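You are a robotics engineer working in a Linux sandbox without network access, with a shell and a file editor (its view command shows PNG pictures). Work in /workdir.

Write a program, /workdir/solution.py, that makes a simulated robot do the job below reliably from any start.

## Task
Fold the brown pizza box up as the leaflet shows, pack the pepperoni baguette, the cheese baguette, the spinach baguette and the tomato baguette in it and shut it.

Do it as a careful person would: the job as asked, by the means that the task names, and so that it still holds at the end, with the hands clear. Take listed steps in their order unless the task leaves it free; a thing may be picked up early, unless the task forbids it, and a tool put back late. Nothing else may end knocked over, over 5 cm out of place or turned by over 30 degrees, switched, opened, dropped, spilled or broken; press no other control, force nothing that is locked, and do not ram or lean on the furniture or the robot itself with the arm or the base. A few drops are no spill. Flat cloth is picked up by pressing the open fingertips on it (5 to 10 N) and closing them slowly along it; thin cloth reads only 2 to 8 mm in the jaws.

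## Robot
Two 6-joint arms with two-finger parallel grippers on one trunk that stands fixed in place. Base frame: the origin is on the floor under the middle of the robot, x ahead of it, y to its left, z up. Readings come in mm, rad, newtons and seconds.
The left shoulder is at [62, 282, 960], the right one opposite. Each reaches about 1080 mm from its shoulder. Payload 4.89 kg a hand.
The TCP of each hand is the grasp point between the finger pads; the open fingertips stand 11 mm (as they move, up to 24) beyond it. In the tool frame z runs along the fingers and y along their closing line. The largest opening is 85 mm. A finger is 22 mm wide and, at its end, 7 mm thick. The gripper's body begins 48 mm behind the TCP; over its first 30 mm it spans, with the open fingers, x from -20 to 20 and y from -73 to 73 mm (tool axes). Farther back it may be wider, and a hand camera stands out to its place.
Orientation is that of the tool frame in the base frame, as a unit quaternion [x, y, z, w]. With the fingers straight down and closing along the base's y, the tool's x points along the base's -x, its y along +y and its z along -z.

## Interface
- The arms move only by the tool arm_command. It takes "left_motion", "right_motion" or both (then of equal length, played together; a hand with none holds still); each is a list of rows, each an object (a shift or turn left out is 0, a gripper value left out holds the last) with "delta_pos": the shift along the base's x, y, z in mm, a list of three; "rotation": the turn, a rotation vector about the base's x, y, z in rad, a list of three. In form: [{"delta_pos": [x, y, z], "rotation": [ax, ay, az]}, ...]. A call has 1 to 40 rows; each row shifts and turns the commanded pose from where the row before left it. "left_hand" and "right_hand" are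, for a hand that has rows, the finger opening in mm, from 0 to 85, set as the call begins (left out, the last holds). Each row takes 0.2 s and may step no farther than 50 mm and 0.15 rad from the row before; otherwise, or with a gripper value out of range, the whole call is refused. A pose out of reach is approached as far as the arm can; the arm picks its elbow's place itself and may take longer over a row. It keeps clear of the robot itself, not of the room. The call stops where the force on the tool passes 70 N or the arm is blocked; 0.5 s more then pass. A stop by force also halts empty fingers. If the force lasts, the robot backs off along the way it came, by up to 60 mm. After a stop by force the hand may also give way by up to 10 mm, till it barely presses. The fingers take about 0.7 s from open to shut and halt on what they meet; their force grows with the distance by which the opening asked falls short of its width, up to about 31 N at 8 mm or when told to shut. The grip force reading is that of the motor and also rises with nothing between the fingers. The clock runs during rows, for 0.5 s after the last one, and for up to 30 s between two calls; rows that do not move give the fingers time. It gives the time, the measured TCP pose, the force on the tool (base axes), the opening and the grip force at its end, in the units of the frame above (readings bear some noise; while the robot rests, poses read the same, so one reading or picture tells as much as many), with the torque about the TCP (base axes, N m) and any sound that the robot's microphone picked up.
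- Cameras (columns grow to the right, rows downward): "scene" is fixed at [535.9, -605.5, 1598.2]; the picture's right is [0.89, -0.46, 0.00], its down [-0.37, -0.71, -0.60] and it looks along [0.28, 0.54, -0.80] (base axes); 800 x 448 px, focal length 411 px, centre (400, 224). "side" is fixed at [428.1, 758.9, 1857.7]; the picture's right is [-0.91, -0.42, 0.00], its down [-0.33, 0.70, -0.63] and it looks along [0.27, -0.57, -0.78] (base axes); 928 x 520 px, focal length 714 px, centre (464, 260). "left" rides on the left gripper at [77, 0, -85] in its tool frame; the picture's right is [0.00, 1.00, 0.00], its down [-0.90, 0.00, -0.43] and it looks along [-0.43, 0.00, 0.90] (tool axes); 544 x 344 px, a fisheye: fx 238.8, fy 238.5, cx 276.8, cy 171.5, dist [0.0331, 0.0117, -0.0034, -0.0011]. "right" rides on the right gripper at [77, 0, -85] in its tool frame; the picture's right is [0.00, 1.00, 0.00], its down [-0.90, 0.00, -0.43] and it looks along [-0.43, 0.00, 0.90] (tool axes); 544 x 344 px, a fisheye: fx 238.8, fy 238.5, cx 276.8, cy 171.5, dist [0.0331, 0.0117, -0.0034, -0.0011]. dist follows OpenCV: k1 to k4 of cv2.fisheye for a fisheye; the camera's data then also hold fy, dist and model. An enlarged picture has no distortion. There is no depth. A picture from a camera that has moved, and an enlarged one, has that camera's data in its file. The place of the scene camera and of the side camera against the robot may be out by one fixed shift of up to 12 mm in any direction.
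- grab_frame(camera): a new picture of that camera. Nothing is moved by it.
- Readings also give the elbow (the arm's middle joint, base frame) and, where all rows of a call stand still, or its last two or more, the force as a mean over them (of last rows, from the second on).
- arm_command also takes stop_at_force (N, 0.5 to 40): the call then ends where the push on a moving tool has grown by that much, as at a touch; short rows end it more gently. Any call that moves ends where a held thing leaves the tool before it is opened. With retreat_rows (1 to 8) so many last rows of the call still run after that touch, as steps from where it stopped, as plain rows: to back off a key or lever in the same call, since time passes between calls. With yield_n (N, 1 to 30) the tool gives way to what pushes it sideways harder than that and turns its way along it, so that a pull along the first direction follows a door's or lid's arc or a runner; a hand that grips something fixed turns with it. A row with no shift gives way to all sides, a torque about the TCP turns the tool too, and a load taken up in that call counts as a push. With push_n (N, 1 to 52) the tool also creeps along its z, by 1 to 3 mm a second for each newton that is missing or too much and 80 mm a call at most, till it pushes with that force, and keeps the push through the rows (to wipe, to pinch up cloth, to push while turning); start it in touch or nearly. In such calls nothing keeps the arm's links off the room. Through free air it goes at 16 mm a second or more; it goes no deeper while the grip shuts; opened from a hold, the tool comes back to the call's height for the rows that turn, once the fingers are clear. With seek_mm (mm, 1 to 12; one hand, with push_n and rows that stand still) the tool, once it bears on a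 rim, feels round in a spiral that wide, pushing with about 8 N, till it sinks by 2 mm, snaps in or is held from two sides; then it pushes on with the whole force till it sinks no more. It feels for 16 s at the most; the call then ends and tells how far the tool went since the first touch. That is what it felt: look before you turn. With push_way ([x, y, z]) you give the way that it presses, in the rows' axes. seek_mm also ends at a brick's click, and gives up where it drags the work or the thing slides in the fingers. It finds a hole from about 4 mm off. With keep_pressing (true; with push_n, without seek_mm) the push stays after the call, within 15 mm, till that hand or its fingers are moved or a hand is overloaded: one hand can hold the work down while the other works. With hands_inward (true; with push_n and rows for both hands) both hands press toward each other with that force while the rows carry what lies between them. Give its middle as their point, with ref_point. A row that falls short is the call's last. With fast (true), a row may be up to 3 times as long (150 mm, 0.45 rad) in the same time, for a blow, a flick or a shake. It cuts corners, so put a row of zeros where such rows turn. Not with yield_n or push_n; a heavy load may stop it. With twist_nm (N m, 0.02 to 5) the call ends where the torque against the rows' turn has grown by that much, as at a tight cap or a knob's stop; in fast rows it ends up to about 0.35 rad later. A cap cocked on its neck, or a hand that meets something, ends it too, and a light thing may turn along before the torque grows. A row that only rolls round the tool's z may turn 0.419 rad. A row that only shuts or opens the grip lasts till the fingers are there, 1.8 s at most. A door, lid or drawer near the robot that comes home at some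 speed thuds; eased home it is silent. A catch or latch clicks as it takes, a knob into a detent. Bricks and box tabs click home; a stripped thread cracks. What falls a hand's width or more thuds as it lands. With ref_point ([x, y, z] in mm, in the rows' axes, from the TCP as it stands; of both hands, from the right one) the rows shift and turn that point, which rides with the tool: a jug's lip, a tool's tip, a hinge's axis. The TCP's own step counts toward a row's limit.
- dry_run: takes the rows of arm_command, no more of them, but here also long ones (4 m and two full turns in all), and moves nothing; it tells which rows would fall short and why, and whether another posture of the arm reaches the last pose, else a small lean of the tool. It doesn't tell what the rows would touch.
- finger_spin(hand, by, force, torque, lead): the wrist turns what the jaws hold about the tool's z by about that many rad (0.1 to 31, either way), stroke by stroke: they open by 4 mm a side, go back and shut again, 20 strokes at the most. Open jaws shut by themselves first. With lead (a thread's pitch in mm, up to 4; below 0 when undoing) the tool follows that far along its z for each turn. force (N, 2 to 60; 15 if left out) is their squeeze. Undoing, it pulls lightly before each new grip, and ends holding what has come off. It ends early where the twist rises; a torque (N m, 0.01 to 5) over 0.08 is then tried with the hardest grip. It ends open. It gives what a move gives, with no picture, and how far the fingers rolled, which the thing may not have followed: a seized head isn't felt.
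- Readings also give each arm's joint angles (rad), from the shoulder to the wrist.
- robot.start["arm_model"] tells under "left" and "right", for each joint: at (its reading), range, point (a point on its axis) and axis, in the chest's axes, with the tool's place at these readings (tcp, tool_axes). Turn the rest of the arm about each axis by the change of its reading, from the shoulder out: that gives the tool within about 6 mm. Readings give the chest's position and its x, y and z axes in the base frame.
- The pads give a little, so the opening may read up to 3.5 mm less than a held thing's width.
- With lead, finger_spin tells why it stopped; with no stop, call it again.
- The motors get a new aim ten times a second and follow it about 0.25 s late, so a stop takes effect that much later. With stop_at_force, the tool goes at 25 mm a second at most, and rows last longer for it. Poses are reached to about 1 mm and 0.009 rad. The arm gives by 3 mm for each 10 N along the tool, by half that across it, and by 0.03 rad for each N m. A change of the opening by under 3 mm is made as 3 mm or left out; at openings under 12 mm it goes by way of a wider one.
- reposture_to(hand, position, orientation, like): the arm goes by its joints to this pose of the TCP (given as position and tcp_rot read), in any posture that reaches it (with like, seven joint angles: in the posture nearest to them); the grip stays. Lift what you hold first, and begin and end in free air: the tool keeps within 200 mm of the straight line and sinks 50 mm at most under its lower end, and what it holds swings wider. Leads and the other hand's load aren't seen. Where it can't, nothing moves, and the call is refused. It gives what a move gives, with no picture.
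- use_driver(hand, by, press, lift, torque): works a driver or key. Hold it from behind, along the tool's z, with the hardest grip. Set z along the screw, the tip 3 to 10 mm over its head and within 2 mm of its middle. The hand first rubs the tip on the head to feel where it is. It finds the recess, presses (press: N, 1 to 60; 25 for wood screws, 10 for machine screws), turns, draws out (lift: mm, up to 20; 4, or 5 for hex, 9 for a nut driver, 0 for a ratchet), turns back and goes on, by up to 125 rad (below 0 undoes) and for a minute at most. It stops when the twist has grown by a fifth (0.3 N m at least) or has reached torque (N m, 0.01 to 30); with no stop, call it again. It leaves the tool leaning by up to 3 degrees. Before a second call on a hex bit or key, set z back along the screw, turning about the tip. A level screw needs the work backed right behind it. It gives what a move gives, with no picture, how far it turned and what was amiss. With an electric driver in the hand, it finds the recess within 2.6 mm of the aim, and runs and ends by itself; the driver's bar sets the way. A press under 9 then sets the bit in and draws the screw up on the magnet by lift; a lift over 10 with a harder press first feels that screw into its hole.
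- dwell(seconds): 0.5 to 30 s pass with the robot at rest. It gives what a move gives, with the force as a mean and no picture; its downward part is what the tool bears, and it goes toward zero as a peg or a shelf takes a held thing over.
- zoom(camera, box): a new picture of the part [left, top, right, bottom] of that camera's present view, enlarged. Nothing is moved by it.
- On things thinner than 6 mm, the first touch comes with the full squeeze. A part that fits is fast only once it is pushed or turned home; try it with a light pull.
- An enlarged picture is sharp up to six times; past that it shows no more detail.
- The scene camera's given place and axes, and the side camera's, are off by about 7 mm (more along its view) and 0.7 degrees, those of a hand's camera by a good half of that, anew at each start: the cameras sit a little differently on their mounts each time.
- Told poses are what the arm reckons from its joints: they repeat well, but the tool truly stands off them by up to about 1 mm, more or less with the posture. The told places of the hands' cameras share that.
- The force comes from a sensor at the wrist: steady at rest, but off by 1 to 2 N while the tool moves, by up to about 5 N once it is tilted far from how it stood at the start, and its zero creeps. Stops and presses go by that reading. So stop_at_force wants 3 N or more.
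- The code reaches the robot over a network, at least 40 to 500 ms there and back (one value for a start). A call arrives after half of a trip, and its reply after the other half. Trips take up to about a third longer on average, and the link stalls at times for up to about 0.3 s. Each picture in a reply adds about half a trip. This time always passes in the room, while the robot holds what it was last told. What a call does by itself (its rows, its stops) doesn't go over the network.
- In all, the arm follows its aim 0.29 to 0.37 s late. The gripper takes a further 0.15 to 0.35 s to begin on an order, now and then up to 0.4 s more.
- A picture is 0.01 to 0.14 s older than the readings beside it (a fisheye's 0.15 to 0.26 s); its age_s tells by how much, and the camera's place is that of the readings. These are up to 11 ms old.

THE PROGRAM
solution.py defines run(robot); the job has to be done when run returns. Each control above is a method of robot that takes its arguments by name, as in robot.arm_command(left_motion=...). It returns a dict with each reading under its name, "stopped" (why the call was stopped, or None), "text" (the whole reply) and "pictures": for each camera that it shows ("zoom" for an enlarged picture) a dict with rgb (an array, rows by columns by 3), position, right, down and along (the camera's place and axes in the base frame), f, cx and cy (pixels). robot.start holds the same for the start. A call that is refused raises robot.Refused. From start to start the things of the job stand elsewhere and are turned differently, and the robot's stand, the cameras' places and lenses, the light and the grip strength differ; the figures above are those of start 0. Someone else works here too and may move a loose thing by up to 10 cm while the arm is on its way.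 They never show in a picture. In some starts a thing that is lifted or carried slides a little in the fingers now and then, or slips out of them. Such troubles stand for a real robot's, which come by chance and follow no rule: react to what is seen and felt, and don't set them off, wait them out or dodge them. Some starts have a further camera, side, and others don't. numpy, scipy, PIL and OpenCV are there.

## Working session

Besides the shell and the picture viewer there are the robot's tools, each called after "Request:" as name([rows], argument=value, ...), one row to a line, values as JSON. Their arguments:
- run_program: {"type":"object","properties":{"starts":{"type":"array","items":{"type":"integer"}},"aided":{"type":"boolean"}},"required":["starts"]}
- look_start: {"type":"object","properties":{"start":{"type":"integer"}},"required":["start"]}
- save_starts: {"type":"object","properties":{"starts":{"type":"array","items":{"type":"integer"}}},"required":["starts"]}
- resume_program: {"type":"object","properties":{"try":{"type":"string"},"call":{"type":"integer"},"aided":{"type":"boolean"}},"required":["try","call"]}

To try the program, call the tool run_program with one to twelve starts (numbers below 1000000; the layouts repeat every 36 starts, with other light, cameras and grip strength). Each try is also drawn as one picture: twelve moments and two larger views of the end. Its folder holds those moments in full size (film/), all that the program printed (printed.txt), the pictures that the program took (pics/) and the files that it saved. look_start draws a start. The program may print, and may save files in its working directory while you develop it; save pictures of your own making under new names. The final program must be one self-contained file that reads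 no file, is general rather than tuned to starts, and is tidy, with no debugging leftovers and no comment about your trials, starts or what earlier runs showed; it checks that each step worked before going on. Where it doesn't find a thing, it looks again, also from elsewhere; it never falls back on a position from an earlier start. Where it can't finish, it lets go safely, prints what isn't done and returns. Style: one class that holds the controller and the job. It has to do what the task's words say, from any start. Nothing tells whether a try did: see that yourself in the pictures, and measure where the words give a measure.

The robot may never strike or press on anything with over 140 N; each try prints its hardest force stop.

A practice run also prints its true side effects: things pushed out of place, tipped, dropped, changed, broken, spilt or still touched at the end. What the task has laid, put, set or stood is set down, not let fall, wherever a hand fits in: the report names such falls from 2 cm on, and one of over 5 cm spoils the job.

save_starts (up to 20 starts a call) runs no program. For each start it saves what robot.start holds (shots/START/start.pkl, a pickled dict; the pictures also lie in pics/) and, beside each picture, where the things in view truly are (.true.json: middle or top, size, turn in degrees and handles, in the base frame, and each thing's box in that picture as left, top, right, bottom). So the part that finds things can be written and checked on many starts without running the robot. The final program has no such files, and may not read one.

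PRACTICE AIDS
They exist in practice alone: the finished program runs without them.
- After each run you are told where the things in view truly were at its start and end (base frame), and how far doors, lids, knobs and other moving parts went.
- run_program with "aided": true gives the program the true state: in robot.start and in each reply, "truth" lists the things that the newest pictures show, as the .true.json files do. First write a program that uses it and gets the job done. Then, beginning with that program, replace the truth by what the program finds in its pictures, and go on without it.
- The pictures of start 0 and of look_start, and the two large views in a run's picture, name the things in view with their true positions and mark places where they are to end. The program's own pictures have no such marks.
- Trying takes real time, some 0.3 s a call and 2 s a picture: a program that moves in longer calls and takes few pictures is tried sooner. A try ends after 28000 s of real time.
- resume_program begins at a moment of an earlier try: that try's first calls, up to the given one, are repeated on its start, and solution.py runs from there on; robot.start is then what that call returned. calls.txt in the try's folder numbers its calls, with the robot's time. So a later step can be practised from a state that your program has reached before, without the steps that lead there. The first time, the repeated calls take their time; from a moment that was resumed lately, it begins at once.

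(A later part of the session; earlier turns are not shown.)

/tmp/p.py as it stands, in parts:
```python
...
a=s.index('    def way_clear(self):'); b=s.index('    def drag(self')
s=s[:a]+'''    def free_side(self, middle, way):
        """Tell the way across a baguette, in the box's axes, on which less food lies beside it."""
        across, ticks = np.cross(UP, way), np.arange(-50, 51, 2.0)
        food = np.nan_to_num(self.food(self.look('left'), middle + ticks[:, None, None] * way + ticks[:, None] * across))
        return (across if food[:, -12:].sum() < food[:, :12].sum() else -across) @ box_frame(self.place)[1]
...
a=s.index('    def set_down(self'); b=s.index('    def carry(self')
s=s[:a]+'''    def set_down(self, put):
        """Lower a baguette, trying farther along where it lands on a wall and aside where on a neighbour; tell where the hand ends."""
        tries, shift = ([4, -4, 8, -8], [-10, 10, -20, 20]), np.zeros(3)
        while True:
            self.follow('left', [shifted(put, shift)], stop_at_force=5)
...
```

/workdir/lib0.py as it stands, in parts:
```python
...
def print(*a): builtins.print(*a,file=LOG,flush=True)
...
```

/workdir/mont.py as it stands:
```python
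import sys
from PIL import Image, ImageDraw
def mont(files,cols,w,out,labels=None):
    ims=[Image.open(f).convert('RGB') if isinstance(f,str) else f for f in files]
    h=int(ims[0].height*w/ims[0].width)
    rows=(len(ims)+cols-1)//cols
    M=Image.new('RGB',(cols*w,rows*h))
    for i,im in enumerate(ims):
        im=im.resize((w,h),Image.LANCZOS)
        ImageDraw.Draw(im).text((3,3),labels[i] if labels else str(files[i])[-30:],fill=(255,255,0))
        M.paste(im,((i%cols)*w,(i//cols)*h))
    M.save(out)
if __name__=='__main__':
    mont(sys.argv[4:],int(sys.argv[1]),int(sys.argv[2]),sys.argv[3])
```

View /workdir/v/a.png

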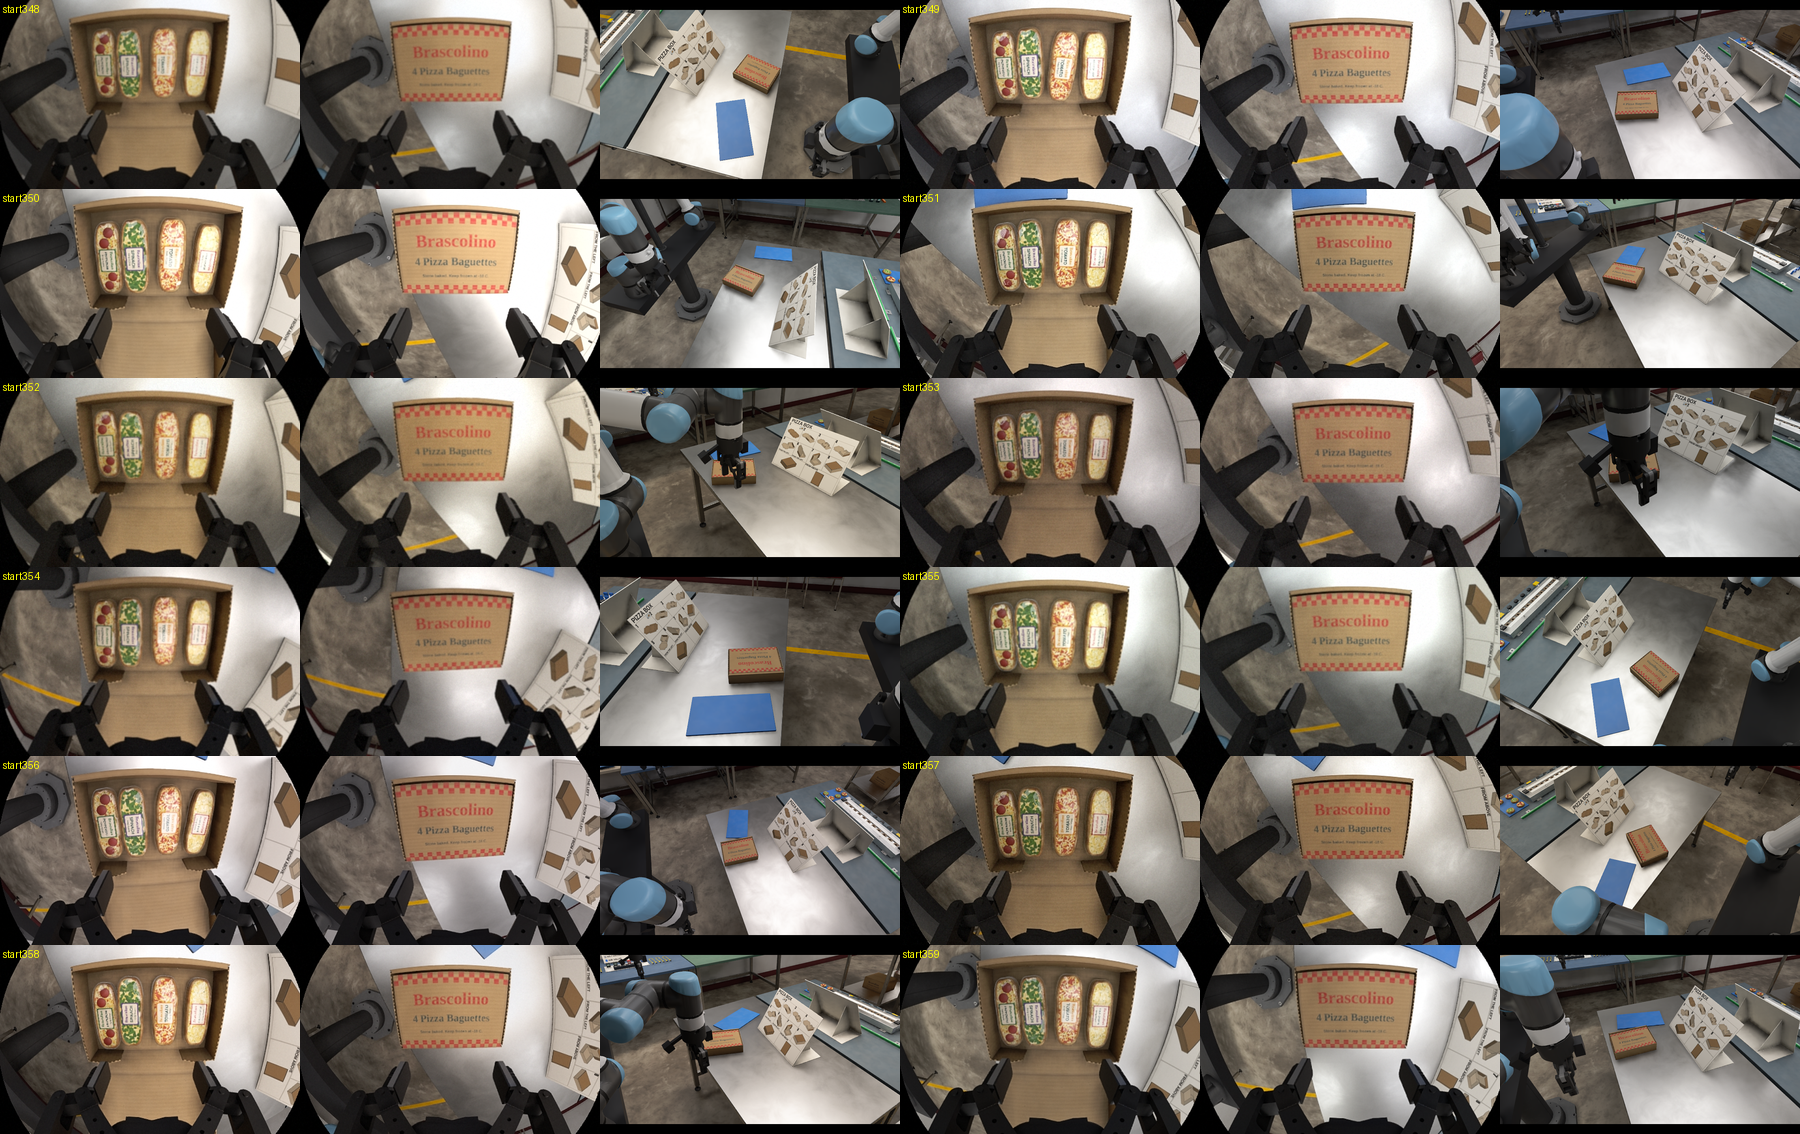

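```bash
cd /workdir && python - <<'E'
import glob,os,re,itertools
for d in sorted(glob.glob('runs/09[678]_*')):
    p=sorted(glob.glob(d+'/pics/*.png'))
    s=''.join(os.path.basename(f).split('_')[1][0].upper() if 'scene' not in f and 'side' not in f else 's' for f in p)
    n=sum(1 for _ in open(d+'/calls.txt'))
    print(d[5:].ljust(13),n,len(p),' '.join(f'{k}{len(list(g))}' for k,g in itertools.groupby(s)))
E
grep -n "def " solution.py | sed -n 1,200p | cut -c1-110 | tail -75
```

```text
096_start120  428 87 L1 R1 s2 L1 R1 L1 R1 L1 R1 L1 R4 L4 R4 L1 R7 L7 R3 L3 R4 L3 R4 L1 R4 L24 R2 L1
096_start121  444 89 L1 R1 s2 L1 R1 L1 R1 L1 R1 L1 R4 L4 R4 L1 R9 L7 R3 L1 R4 L3 R4 L1 R4 L26 R2 L1
096_start122  446 89 L1 R1 s2 L1 R1 L1 R1 L1 R1 L1 R4 L4 R4 L1 R9 L7 R3 L3 R4 L3 R4 L1 R4 L24 R2 L1
096_start123  442 89 L1 R1 s2 L1 R1 L1 R1 L1 R1 L1 R4 L4 R4 L1 R9 L7 R3 L1 R4 L3 R4 L1 R4 L26 R2 L1
096_start124  432 89 L1 R1 s2 L1 R1 L1 R1 L1 R1 L1 R4 L4 R4 L1 R7 L9 R3 L1 R4 L3 R4 L1 R4 L26 R2 L1
096_start125  436 87 L1 R1 s2 L1 R1 L1 R1 L1 R1 L1 R4 L4 R4 L1 R7 L7 R3 L1 R4 L3 R4 L1 R4 L26 R2 L1
096_start126  434 87 L1 R1 s2 L1 R1 L1 R1 L1 R1 L1 R4 L4 R2 L1 R9 L7 R3 L1 R4 L3 R4 L1 R4 L26 R2 L1
096_start127  477 95 L1 R1 s2 L1 R1 L1 R1 L1 R1 L1 R4 L4 R4 L1 R9 L7 R3 L1 R4 L3 R4 L1 R4 L32 R2 L1
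096_start128  438 89 L1 R1 s2 L1 R1 L1 R1 L1 R1 L1 R4 L4 R2 L1 R9 L9 R3 L1 R4 L3 R4 L1 R4 L26 R2 L1
096_start129  429 87 L1 R1 s2 L1 R1 L1 R1 L1 R1 L1 R4 L4 R2 L1 R9 L7 R3 L1 R4 L3 R4 L1 R4 L26 R2 L1
096_start130  459 91 L1 R1 s2 L1 R1 L1 R1 L1 R1 L1 R4 L4 R4 L1 R9 L9 R3 L1 R4 L3 R4 L1 R4 L26 R2 L1
096_start131  427 87 L1 R1 s2 L1 R1 L1 R1 L1 R1 L1 R4 L4 R2 L1 R9 L7 R3 L1 R4 L3 R4 L1 R4 L26 R2 L1
097_start216  437 91 L1 R1 s2 L1 R1 L1 R1 L1 R1 L1 R4 L4 R2 L1 R7 L7 R3 L1 R4 L3 R4 L1 R4 L32 R2 L1
097_start217  455 89 L1 R1 s2 L1 R1 L1 R1 L1 R1 L1 R4 L4 R4 L1 R7 L9 R3 L1 R4 L3 R4 L1 R4 L26 R2 L1
097_start218  447 91 L1 R1 s2 L1 R1 L1 R1 L1 R1 L1 R4 L4 R4 L1 R9 L9 R3 L1 R4 L3 R4 L1 R4 L26 R2 L1
097_start219  446 89 L1 R1 s2 L1 R1 L1 R1 L1 R1 L1 R4 L4 R4 L1 R9 L7 R3 L1 R4 L3 R4 L1 R4 L26 R2 L1
097_start220  450 90 L1 R1 s2 L1 R1 L1 R1 L1 R1 L1 R4 L4 R4 L1 R9 L7 R3 L1 R4 L3 R4 L1 R4 L27 R2 L1
097_start221  431 87 L1 R1 s2 L1 R1 L1 R1 L1 R1 L1 R4 L4 R4 L1 R7 L7 R3 L1 R4 L3 R4 L1 R4 L26 R2 L1
097_start222  434 87 L1 R1 s2 L1 R1 L1 R1 L1 R1 L1 R4 L4 R4 L1 R7 L7 R3 L1 R4 L3 R4 L1 R4 L26 R2 L1
097_start223  518 91 L1 R1 s2 L1 R1 L1 R1 L1 R1 L1 R4 L4 R4 L1 R9 L9 R3 L1 R4 L3 R4 L1 R4 L26 R2 L1
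097_start224  424 87 L1 R1 s2 L1 R1 L1 R1 L1 R1 L1 R4 L4 R4 L1 R9 L7 R3 L1 R4 L3 R4 L1 R4 L24 R2 L1
097_start225  451 91 L1 R1 s2 L1 R1 L1 R1 L1 R1 L1 R4 L4 R4 L1 R9 L9 R3 L1 R4 L3 R4 L1 R4 L26 R2 L1
097_start226  426 87 L1 R1 s2 L1 R1 L1 R1 L1 R1 L1 R4 L4 R4 L1 R7 L7 R3 L1 R4 L3 R4 L1 R4 L26 R2 L1
097_start227  491 98 L1 R1 s2 L1 R1 L1 R1 L1 R1 L1 R4 L4 R4 L1 R9 L7 R3 L1 R4 L3 R4 L1 R4 L35 R2 L1
098_start348  424 87 L1 R1 s2 L1 R1 L1 R1 L1 R1 L1 R4 L4 R4 L1 R7 L7 R3 L1 R4 L3 R4 L1 R4 L26 R2 L1
098_start349  426 87 L1 R1 s2 L1 R1 L1 R1 L1 R1 L1 R4 L4 R4 L1 R7 L7 R3 L1 R4 L3 R4 L1 R4 L26 R2 L1
098_start350  452 89 L1 R1 s2 L1 R1 L1 R1 L1 R1 L1 R4 L4 R1 L1 R4 L1 R7 L7 R3 L1 R4 L3 R4 L1 R4 L26 R2 L1
098_start351  456 91 L1 R1 s2 L1 R1 L1 R1 L1 R1 L1 R4 L4 R4 L1 R9 L9 R3 L1 R4 L3 R4 L1 R4 L26 R2 L1
098_start352  443 89 L1 R1 s2 L1 R1 L1 R1 L1 R1 L1 R4 L4 R4 L1 R9 L7 R3 L1 R4 L3 R4 L1 R4 L26 R2 L1
098_start353  472 95 L1 R1 s2 L1 R1 L1 R1 L1 R1 L1 R4 L4 R4 L1 R9 L7 R3 L1 R4 L3 R4 L1 R4 L32 R2 L1
098_start354  449 91 L1 R1 s2 L1 R1 L1 R1 L1 R1 L1 R4 L4 R4 L1 R9 L9 R3 L1 R4 L3 R4 L1 R4 L26 R2 L1
098_start355  447 89 L1 R1 s2 L1 R1 L1 R1 L1 R1 L1 R4 L4 R4 L1 R9 L7 R3 L1 R4 L3 R4 L1 R4 L26 R2 L1
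098_start356  486 97 L1 R1 s2 L1 R1 L1 R1 L1 R1 L1 R4 L4 R4 L1 R11 L9 R3 L1 R4 L3 R4 L3 R4 L28 R2 L1
098_start357  438 89 L1 R1 s2 L1 R1 L1 R1 L1 R1 L1 R4 L4 R4 L1 R9 L7 R3 L1 R4 L3 R4 L1 R4 L26 R2 L1
098_start358  443 89 L1 R1 s2 L1 R1 L1 R1 L1 R1 L1 R4 L4 R4 L1 R9 L7 R3 L1 R4 L3 R4 L1 R4 L26 R2 L1
098_start359  426 87 L1 R1 s2 L1 R1 L1 R1 L1 R1 L1 R4 L4 R4 L1 R7 L7 R3 L1 R4 L3 R4 L1 R4 L26 R2 L1
807:    def lid_frame(back, lid):
812:    def flap_pose(self, back, lid, flap=0, depth=26):
818:    def fork_pose(self, x, back, lid, wing, height=120):
824:    def squeeze_pose(self, x, back, lid, inset, height, opening, swing, away=0):
834:    def nudge_pose(y, z, lean):
838:    def lid_push_pose(self, back, lid, height, lean=55, away=2):
844:    def straddle_pose(self, rise):
853:    def grip_pose(middle, way, grip, side, camera):
864:    def ear_tasks(self, y):
868:    def side_stint(self, x):
872:    def front_stint(self):
877:    def back_stint(self):
882:    def wing_stint(self, x):
890:    def flap_stint(self):
894:    def packing_ways(self):
899:    def shut_stint(self):
907:    def survey(self):
909:        def views_from(x, y, z, lean):
931:    def fit_outcomes(self, views, span):
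933:        def fit(place, outcome):
944:    def locate(self, hand, earlier=(), load=()):
961:    def hover(self, hand, pose, opening=None, load=()):
970:    def overlook(self, hand, point, camera_side=-EX, opening=None):
978:    def view_blank(self):
993:    def calibrate_hands(self):
999:    def make_room(self, stint, chores=()):
1021:    def set_up(self, stint):
1041:    def persist(self, stint, what, step, *args):
1053:    def let_go(self):
1066:    def feel_edge(self, hand, pose, out, tip, push):
1082:    def fold_side(self, x):
1088:        def stroke(poses, rest=2):
1106:    def fold_ear(self, hand, x, y):
1120:    def raise_front(self):
1126:        def stroke(poses, rest=2):
1129:        def curl(angles):
1147:    def roll_front(self):
1158:    def lock_front(self):
1180:    def check_lid(self):
1191:    def scoop_lid(self, flat):
1193:        def end(lid, short=0):
1210:    def raise_lid(self):
1231:    def fold_wing(self, x):
1237:        def fork(poses, opening=None, rest=2):
1240:        def squeeze(poses, rest=2):
1266:    def fold_flap(self):
1282:    def fold_sides(self):
1287:    def fold_ears(self):
1293:    def fold_front(self):
1299:    def fold_back(self):
1303:    def fold_lid(self):
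1311:    def seek(self, kind):
1329:    def is_packed(self, middle):
1334:    def depth_on_board(self, point):
1338:    def choose_grip(self, middle, way, slot):
1355:    def look_again(self, middle, way):
1361:    def free_side(self, middle, way):
1368:    def drag(self, middle, way, axes, wish):
1370:        def overlap(shift):
1382:    def take(self, middle, way, slot):
1413:    def set_down(self, put):
1426:    def carry(self, goal, load):
1432:    def bring(self, middle, way, slot):
1453:    def keep_in_reach(self, chores, least=3):
1463:    def push_aside(self, source, place):
1477:    def pack_one(self, kind, slot, place):
1495:    def food_at(self, place):
1503:    def pack(self):
1510:    def tuck_pose(self, rise, flap, away=1.7):
1517:    def lower_lid(self):
1519:        def together(left, right):
1553:    def shut(self):
1560:    def stages(self):
1567:    def run(self):
1581:def run(robot):
```

```bash
cd /workdir && sed -n 1305,1508p solution.py
```

```text
        for x in (-1, 1):
            self.persist(self.wing_stint(x), 'a wing of the lid is not folded in', self.fold_wing, x)
        self.persist(self.flap_stint(), 'the flap of the lid is not folded in', self.fold_flap)

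    # ------------------------------------------------------------------ packing

    def seek(self, kind):
        """Find the baguette with this topping among those that are still to be packed."""
        kinds = [name for name, _, _ in PACKING[len(self.packed):]]
        board, found = self.local((self.board.mean(0), np.eye(3)))[0], []
        for spot, height in ((board, 200), (board, 300), (board / 2, 300), (0 * board, 200)):
            self.overlook('left', (*spot[:2], height), -EX, 85)
            around = self.world((vec(*spot[:2], BOARD_TOP + 12), np.eye(3)))[0]
            for one in self.find_baguettes(self.look('left'), around, 330):
                if not self.is_packed(one[0]) and all(np.linalg.norm(one[0] - other[0]) > 30 for other in found):
                    found.append(one)
            if len(found) >= len(kinds):
                chosen = max(itertools.permutations(found[:len(kinds)]),
                             key=lambda order: sum(one[2][name] for one, name in zip(order, kinds)))
                return chosen[kinds.index(kind)][:2]
        if not found:
            raise Unfinished(f'the {kind} baguette was not found')
        return found[0][:2]

    def is_packed(self, middle):
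        """Whether a baguette with this middle (base frame) is one that has been packed."""
        x, y, _ = self.local((middle, np.eye(3)))[0]
        return abs(y) < 40 and any(abs(x - place) < 25 for place in self.packed)

    def depth_on_board(self, point):
        """How far a point (base frame) lies within the board's rim."""
        return cv2.pointPolygonTest(self.board[:, :2].astype(np.float32), tuple(point[:2]), True)

    def choose_grip(self, middle, way, slot):
        """The easiest grip on a baguette (base frame): the poses to take it and to set it down, and the opening."""
        on_board = self.depth_on_board(middle) > -10
        middle, axes = self.local((vec(*middle[:2], TABLE + BOARD_TOP * on_board), np.eye(3)))
        grips = [(self.grip_pose(middle, end * axes @ way, grip, side, camera),
                  self.grip_pose(vec(slot, -3, CARD + 3), EY, (*grip[:3], 0), side, camera))
                 for grip, end, side, camera in itertools.product(GRIPS, (1, -1), (1, -1), (-1, 1))
                 if side == 1 or grip[2]]
        card, body = cKDTree(self.rim(self.folds)[0]), slice(2, len(HAND_BALLS))
        gaps = np.array([(card.query(position + HAND_BALLS[body] @ rot.T)[0] - RADII[body]).min()
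                         for (position, rot), _ in grips])
        ways = [[shifted(pose, lift * UP) for pose in poses for lift in (15, 75)] for poses in grips]
        ease = self.ease('left', ways, self.place[None], ample=12, cost=0)[:, 0]
        scores = np.minimum(ease, 4 * ease) + 2 * np.minimum(gaps + 6, 0) - 0.2 * np.arange(len(ways))
        take, put = grips[scores.argmax()]
        return take, put, min(62 + 50 * abs(take[1][:, 1] @ axes @ way), 85)

    def look_again(self, middle, way):
        """Look for a baguette about its last place; tell its middle and way, or None."""
        found = self.find_baguettes(self.look('left'), middle, 130)
        near = [one[:2] for one in found if abs((one[0] - middle) @ np.cross(UP, way)) < 20]
        return near[0] if near else None

    def free_side(self, middle, way):
        """Tell the way across a baguette, in the box's axes, on which less food lies beside it."""
        across, ticks = np.cross(UP, way), np.arange(-50, 51, 2.0)
        grid = middle + ticks[:, None, None] * way + ticks[:, None] * across
        food = np.nan_to_num(self.food(self.look('left'), grid))
        return (across if food[:, -12:].sum() < food[:, :12].sum() else -across) @ box_frame(self.place)[1]

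    def drag(self, middle, way, axes, wish):
        """Press the shut fingertips on a baguette that they can't get round, and draw it aside, clear of the board."""
        def overlap(shift):
            return 23 + max(self.depth_on_board(middle + end * way + box_frame(self.place)[1] @ shift)
                            for end in (-47, 0, 47))

        shifts = [38 * turn(UP, angle) @ wish for angle in sorted(range(-80, 81, 20), key=abs)]
        shift = min(shifts, key=lambda shift: overlap(0 * UP) < 8 and max(overlap(shift), 4))
        spot = self.local((middle, axes))[0] * (1, 1, 0)
        self.follow('left', [tool_pose(spot + 85 * UP, axes)], 0)
        if not self.follow('left', [tool_pose(spot + 16 * UP, axes)], stop_at_force=4):
            self.follow('left', [shifted(self.local(self.pose('left')), shift)], step=4, push_n=6, push_way=[0, 0, -1])
        self.rise('left', 130)

    def take(self, middle, way, slot):
        """Grip a baguette and lift it; tell the pose for setting it down, or None."""
        first = self.choose_grip(middle, way, slot)[0]
        self.fly('left', shifted(first, 75 * UP), 85, rest=3)
        seen = self.look_again(middle, way)
        if seen is None:
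            return None
        take, put, opening = self.choose_grip(*seen, slot)
        if np.abs(first[1] - take[1]).max() > 0.15:
            self.fly('left', shifted(take, 75 * UP))
        corners = panel_corners({})[0]
        walls = np.linspace(corners, np.roll(corners, -1, 0), 60).reshape(-1, 3)
        off_wall = min((self.local((seen[0], np.eye(3)))[0] - walls) * (1, 1, 0), key=np.linalg.norm)
        if np.linalg.norm(off_wall) < 48:
            self.drag(*seen, take[1], unit(off_wall))
            return None
        self.follow('left', [shifted(take, 50 * UP)], opening, rest=0)
        hindered = not self.follow('left', [take], stop_at_force=6)
        if hindered:
            take = shifted(self.local(self.pose('left')), 2 * UP)
            self.follow('left', [take])
        held = 36 < self.grip('left', 0) < 54
        if not held or abs(((self.look_again(*seen) or seen)[0] - seen[0]) @ way) > 17:
            self.grip('left', opening)
            self.follow('left', [shifted(take, 75 * UP)])
            if hindered and not held:
                self.drag(*seen, take[1], self.free_side(*seen))
            return None
        self.follow('left', [shifted(take, 68 * UP)], step=20, rest=3)
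        return put if self.opening('left') > 36 else None

    def set_down(self, put):
        """Lower a baguette, feeling along if it meets a wall and aside if a neighbour; tell where the hand ends."""
        tries, shift = ([4, -4, 8, -8], [-10, 10, -20, 20]), np.zeros(3)
        while True:
            self.follow('left', [shifted(put, shift)], stop_at_force=5)
            position, axes = self.local(self.pose('left'))
            height = position[2] - put[0][2]
            on_wall = int(height > 30)
            if height < 9 or not tries[on_wall]:
                return position, axes
            shift[on_wall] = tries[on_wall].pop(0)
            self.follow('left', [(position + 6 * UP, axes), shifted(put, shift + (height + 6) * UP)], step=8)

    def carry(self, goal, load):
        """Take a load (corners in the tool frame) to a pose in the box frame, keeping it above the walls."""
        path = self.route('left', self.world(goal))
        dips = [TABLE + 70 - (position + load @ rot.T)[:, 2].min() for position, rot in path]
        self.drive({'left': [shifted(pose, max(dip, 0) * UP) for pose, dip in zip(path, dips)]}, rest=0)

    def bring(self, middle, way, slot):
        """Carry a baguette into the box, or back if the box is out of reach or sight; tell whether it got there."""
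        put = self.take(middle, way, slot)
        if put is None:
            return False
        source, arrived = self.aim['left'], True
        corners = vec(slot, -3, CARD + 3) + list(itertools.product((-27, 27), (-72, 72), (0, 24)))
        load = (corners - put[0]) @ put[1]
        try:
            self.carry(shifted(put, 70 * UP), load)
            self.hover('left', shifted(put, 70 * UP), load=load)
        except Unfinished:
            self.carry(self.local(source), load)
            put, arrived = shifted(self.local(source), -68 * UP), False
        if self.opening('left') < 36:
            return False
        put = self.set_down(put)
        self.grip('left', max(self.opening('left'), 45) + 6)
        self.follow('left', [shifted(put, 75 * UP)], step=20, rest=0)
        return arrived

    def keep_in_reach(self, chores, least=3):
        """Free both hands, and shift the open box if it has less margin for the left hand's chores or for shutting."""
        self.stint = None
        self.rise('left', 130)
        self.park('right')
        stint, here = self.shut_stint(), self.place[None]
        margins = [self.comfort(stint, here).max()] + [self.ease('left', ways, here).max() for ways in chores]
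        if min(margins) < least and self.folds['back'] + self.folds['lid'] < 90:
            self.make_room(stint, [('left', ways) for ways in chores])

    def push_aside(self, source, place):
        """Slide a baguette across the box with the shut fingers."""
        out = np.sign(place - source)
        start, end = source - 41 * out, place - 34.5 * out
        ways = [[tool_pose((x, -3, z + 11 * sin(lean)), leaning(EY, lean, camera * EY))
                 for x, z in ((start, 75), (start, 7), (end, 7), (end - 6 * out, 9), (end - 6 * out, 90))]
                for lean, camera in ((0, 1), (0, -1), (14, -1), (25, -1))]
        above, beside, pushed, *away = ways[self.ease('left', ways, self.place[None], ample=8).argmax()]
        self.fly('left', above, 0)
        if self.follow('left', [beside], stop_at_force=6):
            self.follow('left', [pushed], step=5)
            self.follow('left', away, rest=0)
        self.rise('left', 110)

    def pack_one(self, kind, slot, place):
        """Set a baguette down in the box, and push it aside to leave room for the fingers that bring the next."""
        self.keep_in_reach([self.packing_ways()], 3 if self.packed else AMPLE)
        middle, way = self.seek(kind)
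        (x, y, _), axes = self.local((middle, np.eye(3)))
        slack = 22 if place == slot else 9
        if abs(y + 3) > 14 or abs(axes @ way @ EX) > 0.2 or not min(slot, place) - slack < x < max(slot, place) + slack:
            if not self.bring(middle, way, slot):
                return False
            x = slot
        if place == slot:
            place = x
        elif abs(place - x) > 9:
            self.push_aside(x, place)
        if self.food_at(place) > 0.3:
            self.packed.append(place)
        return place in self.packed

    def food_at(self, place):
        """Look into the box; tell what share of a baguette's place there shows food."""
        self.overlook('left', (0, -25, 130), EY, 85)
        self.locate('left')
        view, (origin, axes) = self.look('left'), box_frame(self.place)
        grid = vec(place, -3, 21) + np.arange(-50, 51, 2.0)[:, None, None] * EY + np.arange(-14, 15, 2.0)[:, None] * EX
        return np.nan_to_num(self.food(view, origin + grid @ axes.T)).mean()

    def pack(self):
        """Put the baguettes into the open box, in the order of the task."""
        for kind, slot, place in PACKING:
            self.persist(None, f'the {kind} baguette is not in the box', self.pack_one, kind, slot, place)

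    # ------------------------------------------------------------------ shutting
```

```bash
cd /workdir && python - <<'E'
import glob,os
from mont import mont
fs=[];lb=[]
for r in ['096_start127','097_start227']:
    p=sorted(glob.glob(f'runs/{r}/pics/*.png'))
    k=max(i for i,f in enumerate(p) if f.endswith('right.png'))
    while p[k].endswith('right.png'): k-=1
    e=k
    while p[k].endswith('left.png'): k-=1
    q=p[k+1:e+1]
    fs+=q+[q[-1]]*(40-len(q)); lb+=[r[9:]+' '+os.path.basename(f)[:3] for f in q]+['-']*(40-len(q))
mont(fs,8,235,'v/a.png',lb)
E
```

```text
(no output)
```

View /workdir/v/a.png

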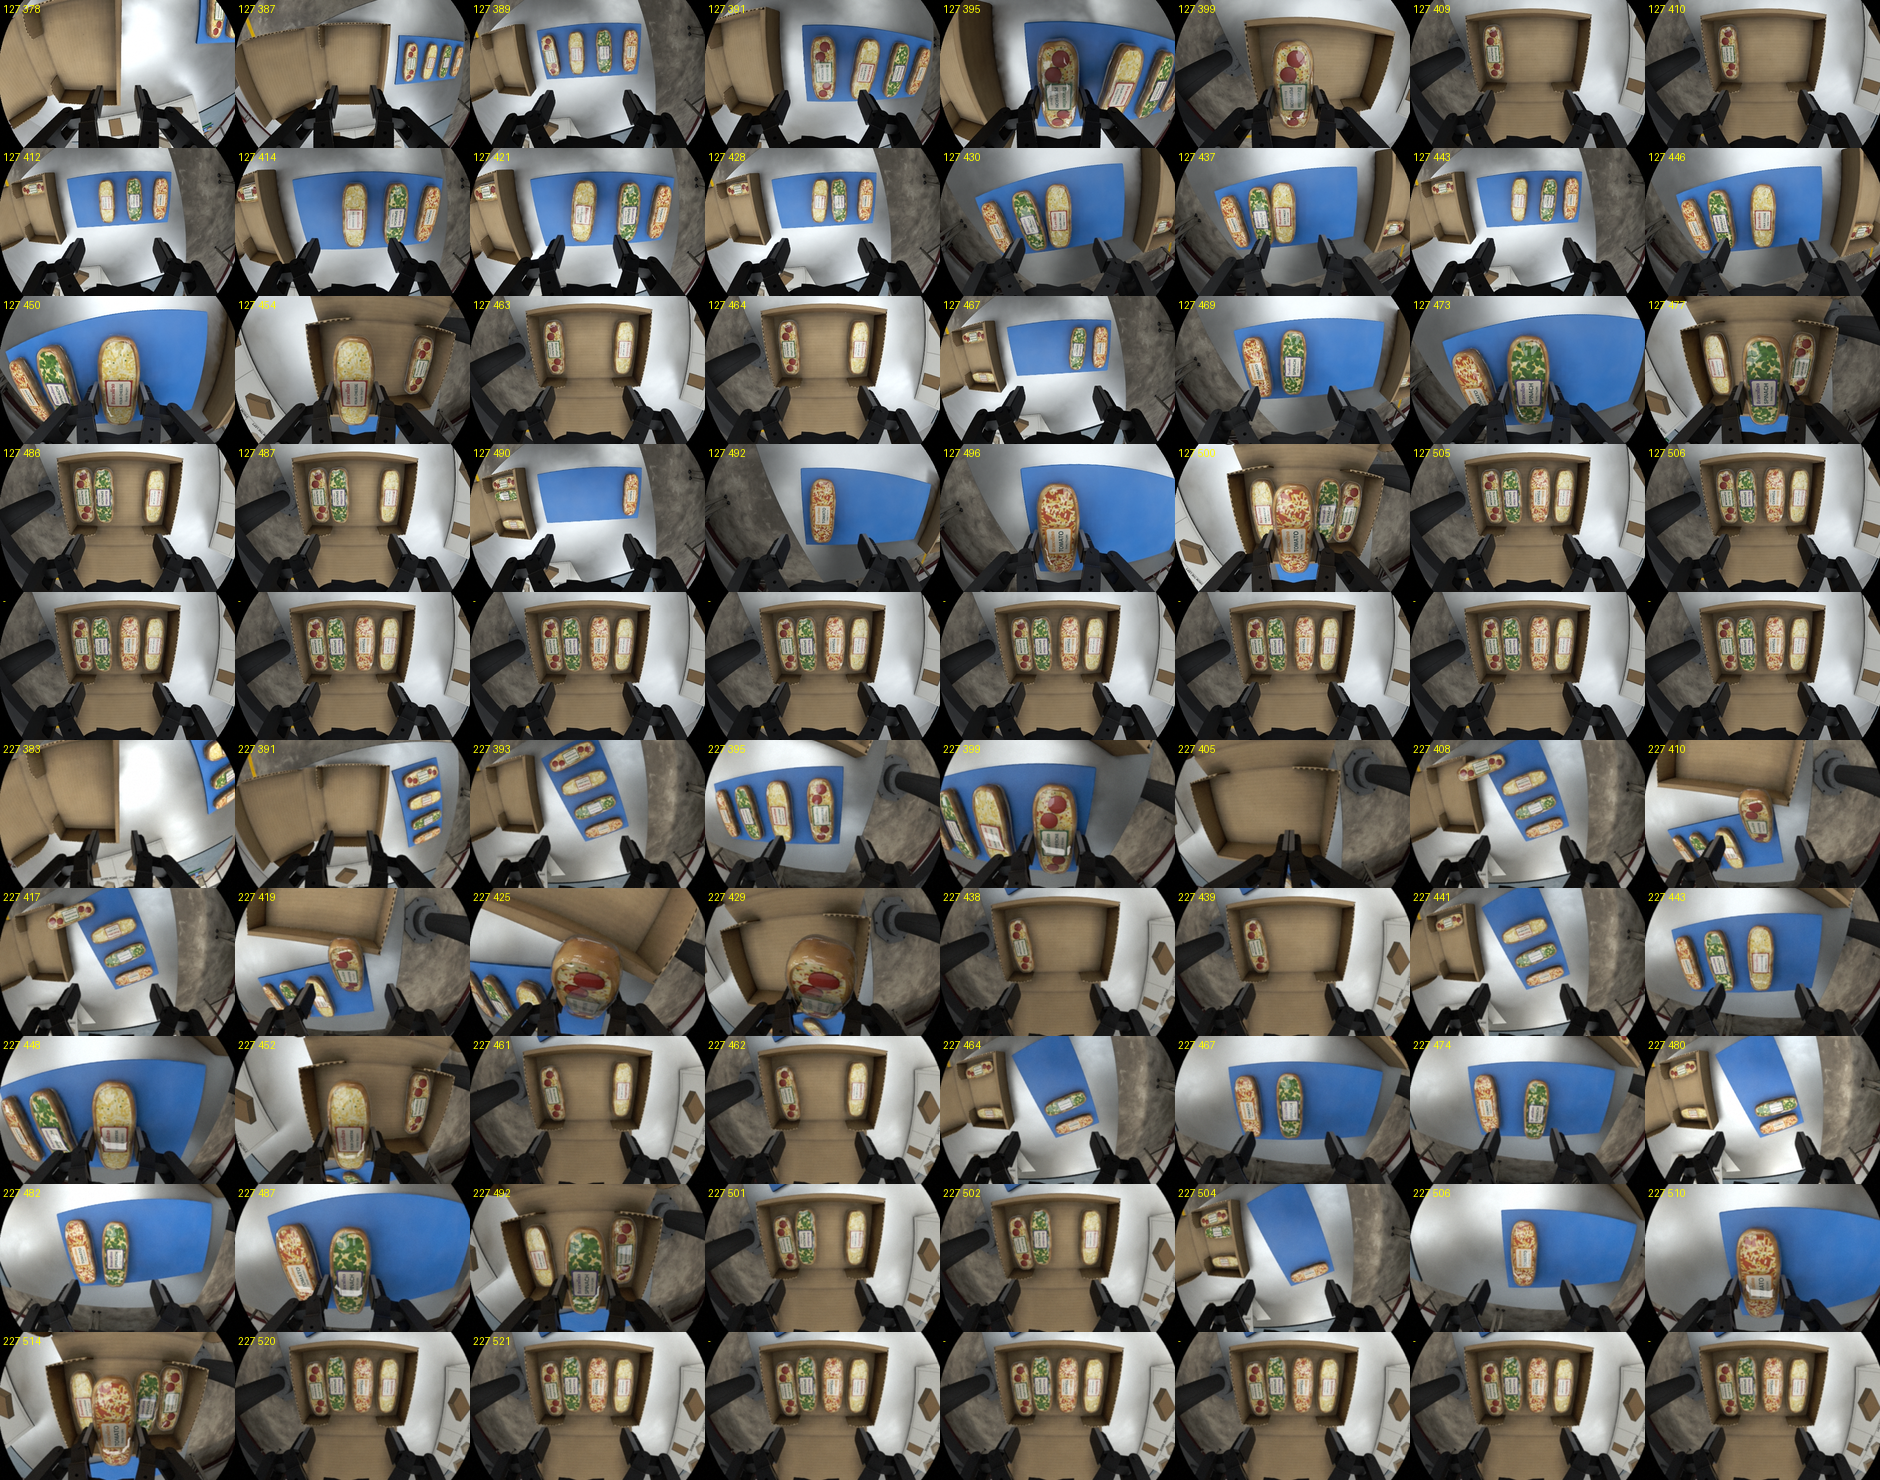

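```bash
cd /workdir && python - <<'E'
import glob,os
from mont import mont
fs=[];lb=[]
for r in ['097_start216','098_start353','097_start220','098_start356']:
    p=sorted(glob.glob(f'runs/{r}/pics/*.png'))
    k=max(i for i,f in enumerate(p) if f.endswith('right.png'))
    while p[k].endswith('right.png'): k-=1
    e=k
    while p[k].endswith('left.png'): k-=1
    q=p[k+1:e+1][-30:]
    fs+=q+[q[-1]]*(30-len(q)); lb+=[r[9:]+' '+os.path.basename(f)[:3] for f in q]+['-']*(30-len(q))
mont(fs,10,195,'v/a.png',lb)
E
cat runs/097_start227/printed.txt; python lint.py; cmp solution.py runs/098_start350/solution.py && echo unchanged
```

```text
The box is folded, packed and shut.
undefined set()
unused global set() set()
undefined attr set()
no doc ['__init__', 'pose', 'opening', 'wait', 'side_stint', 'front_stint', 'back_stint', 'wing_stint', 'flap_stint', 'shut_stint']
unchanged
```

View /workdir/v/a.png

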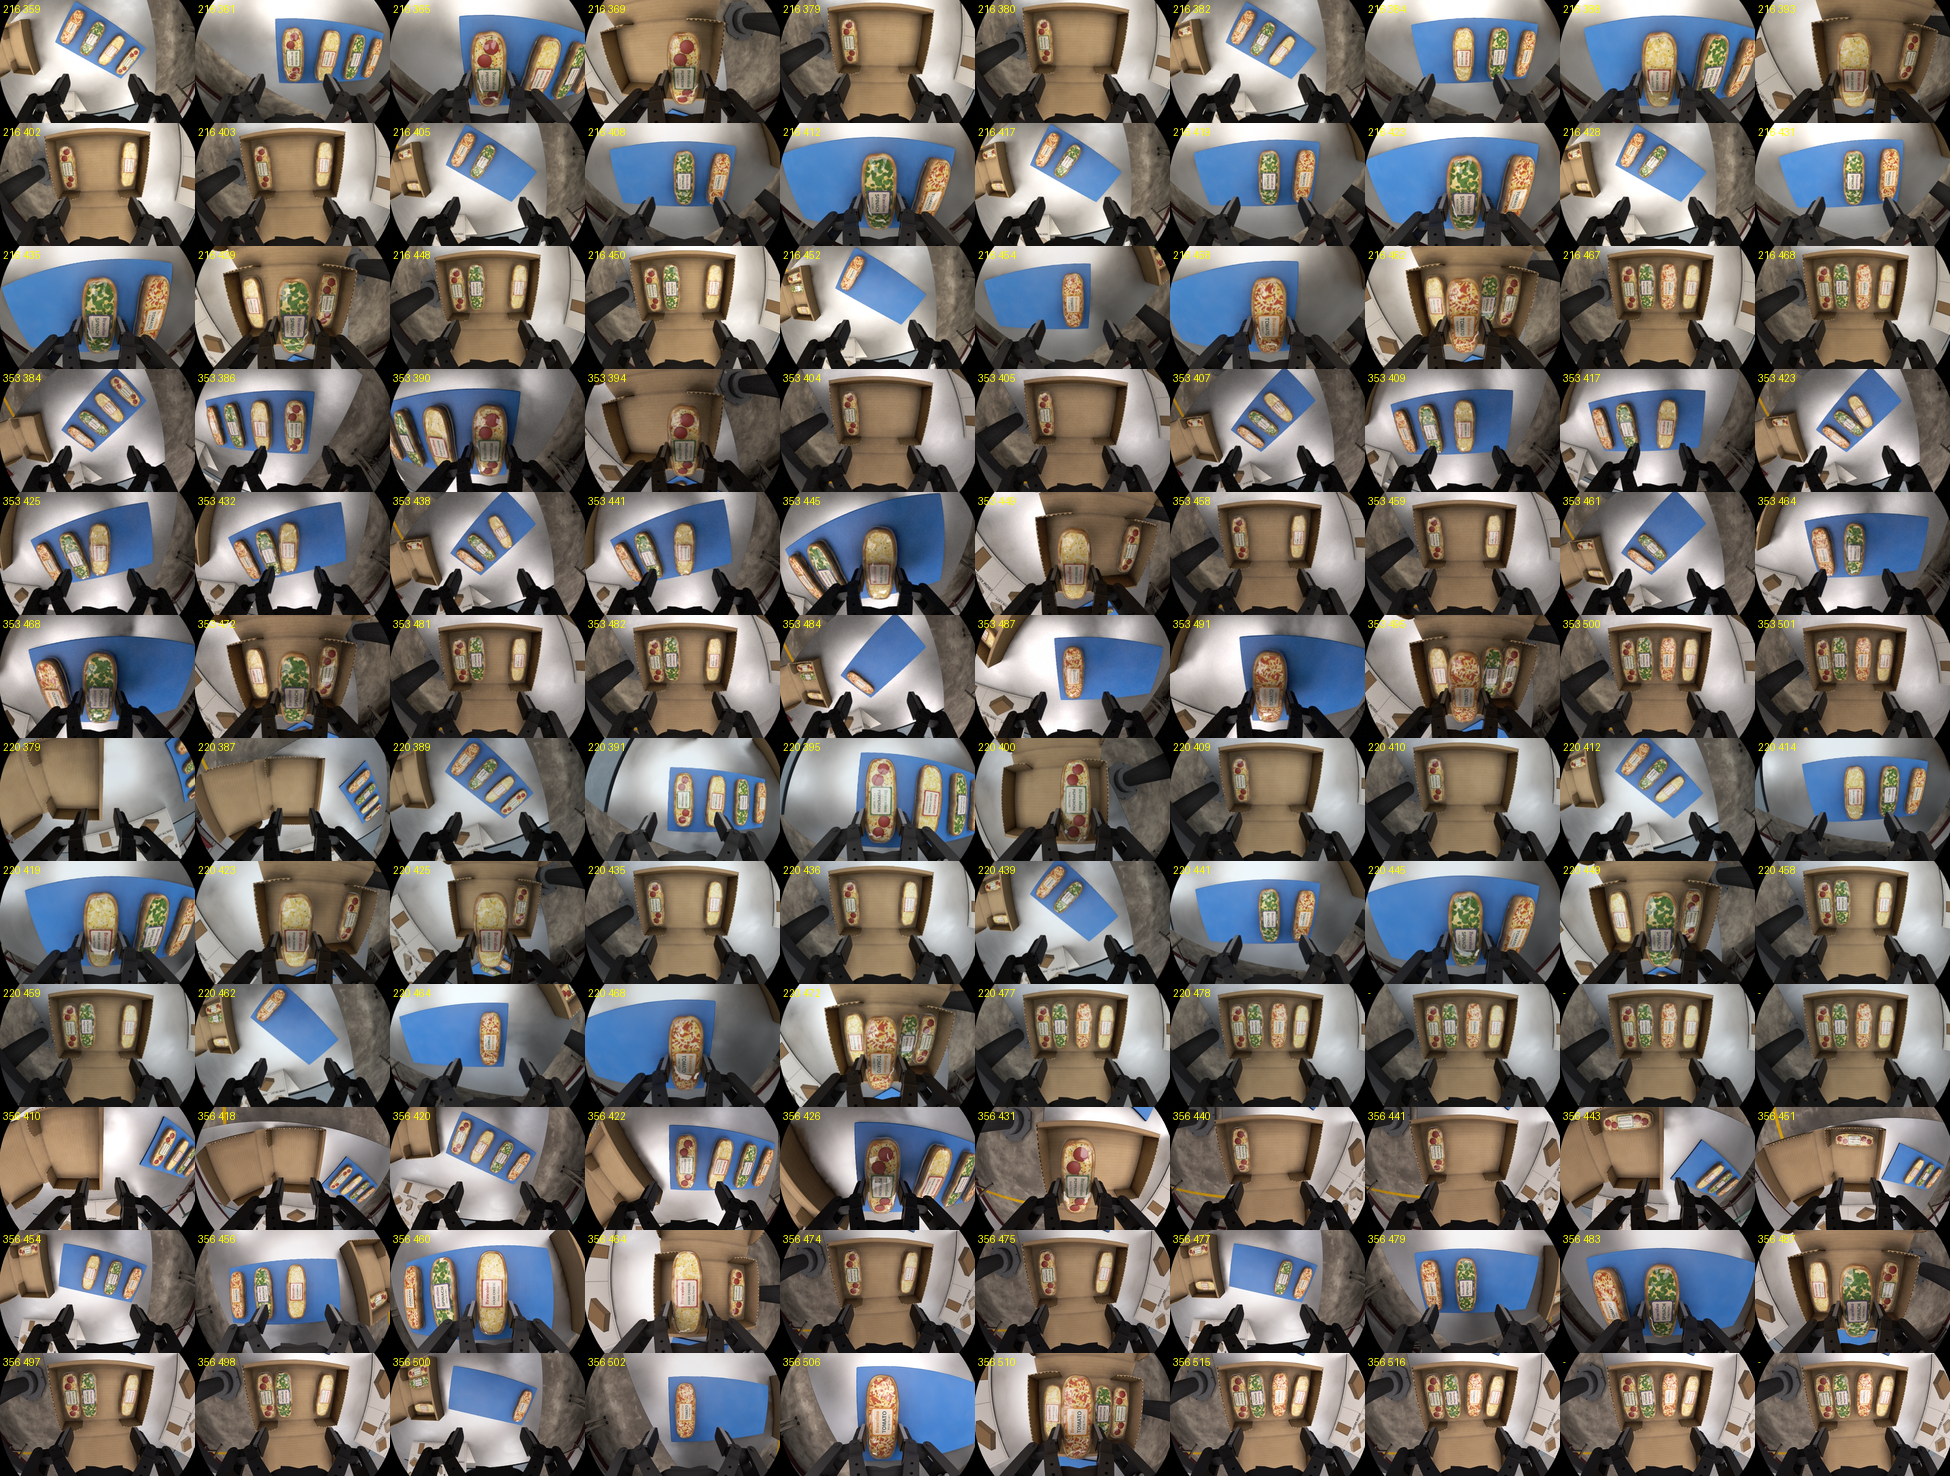

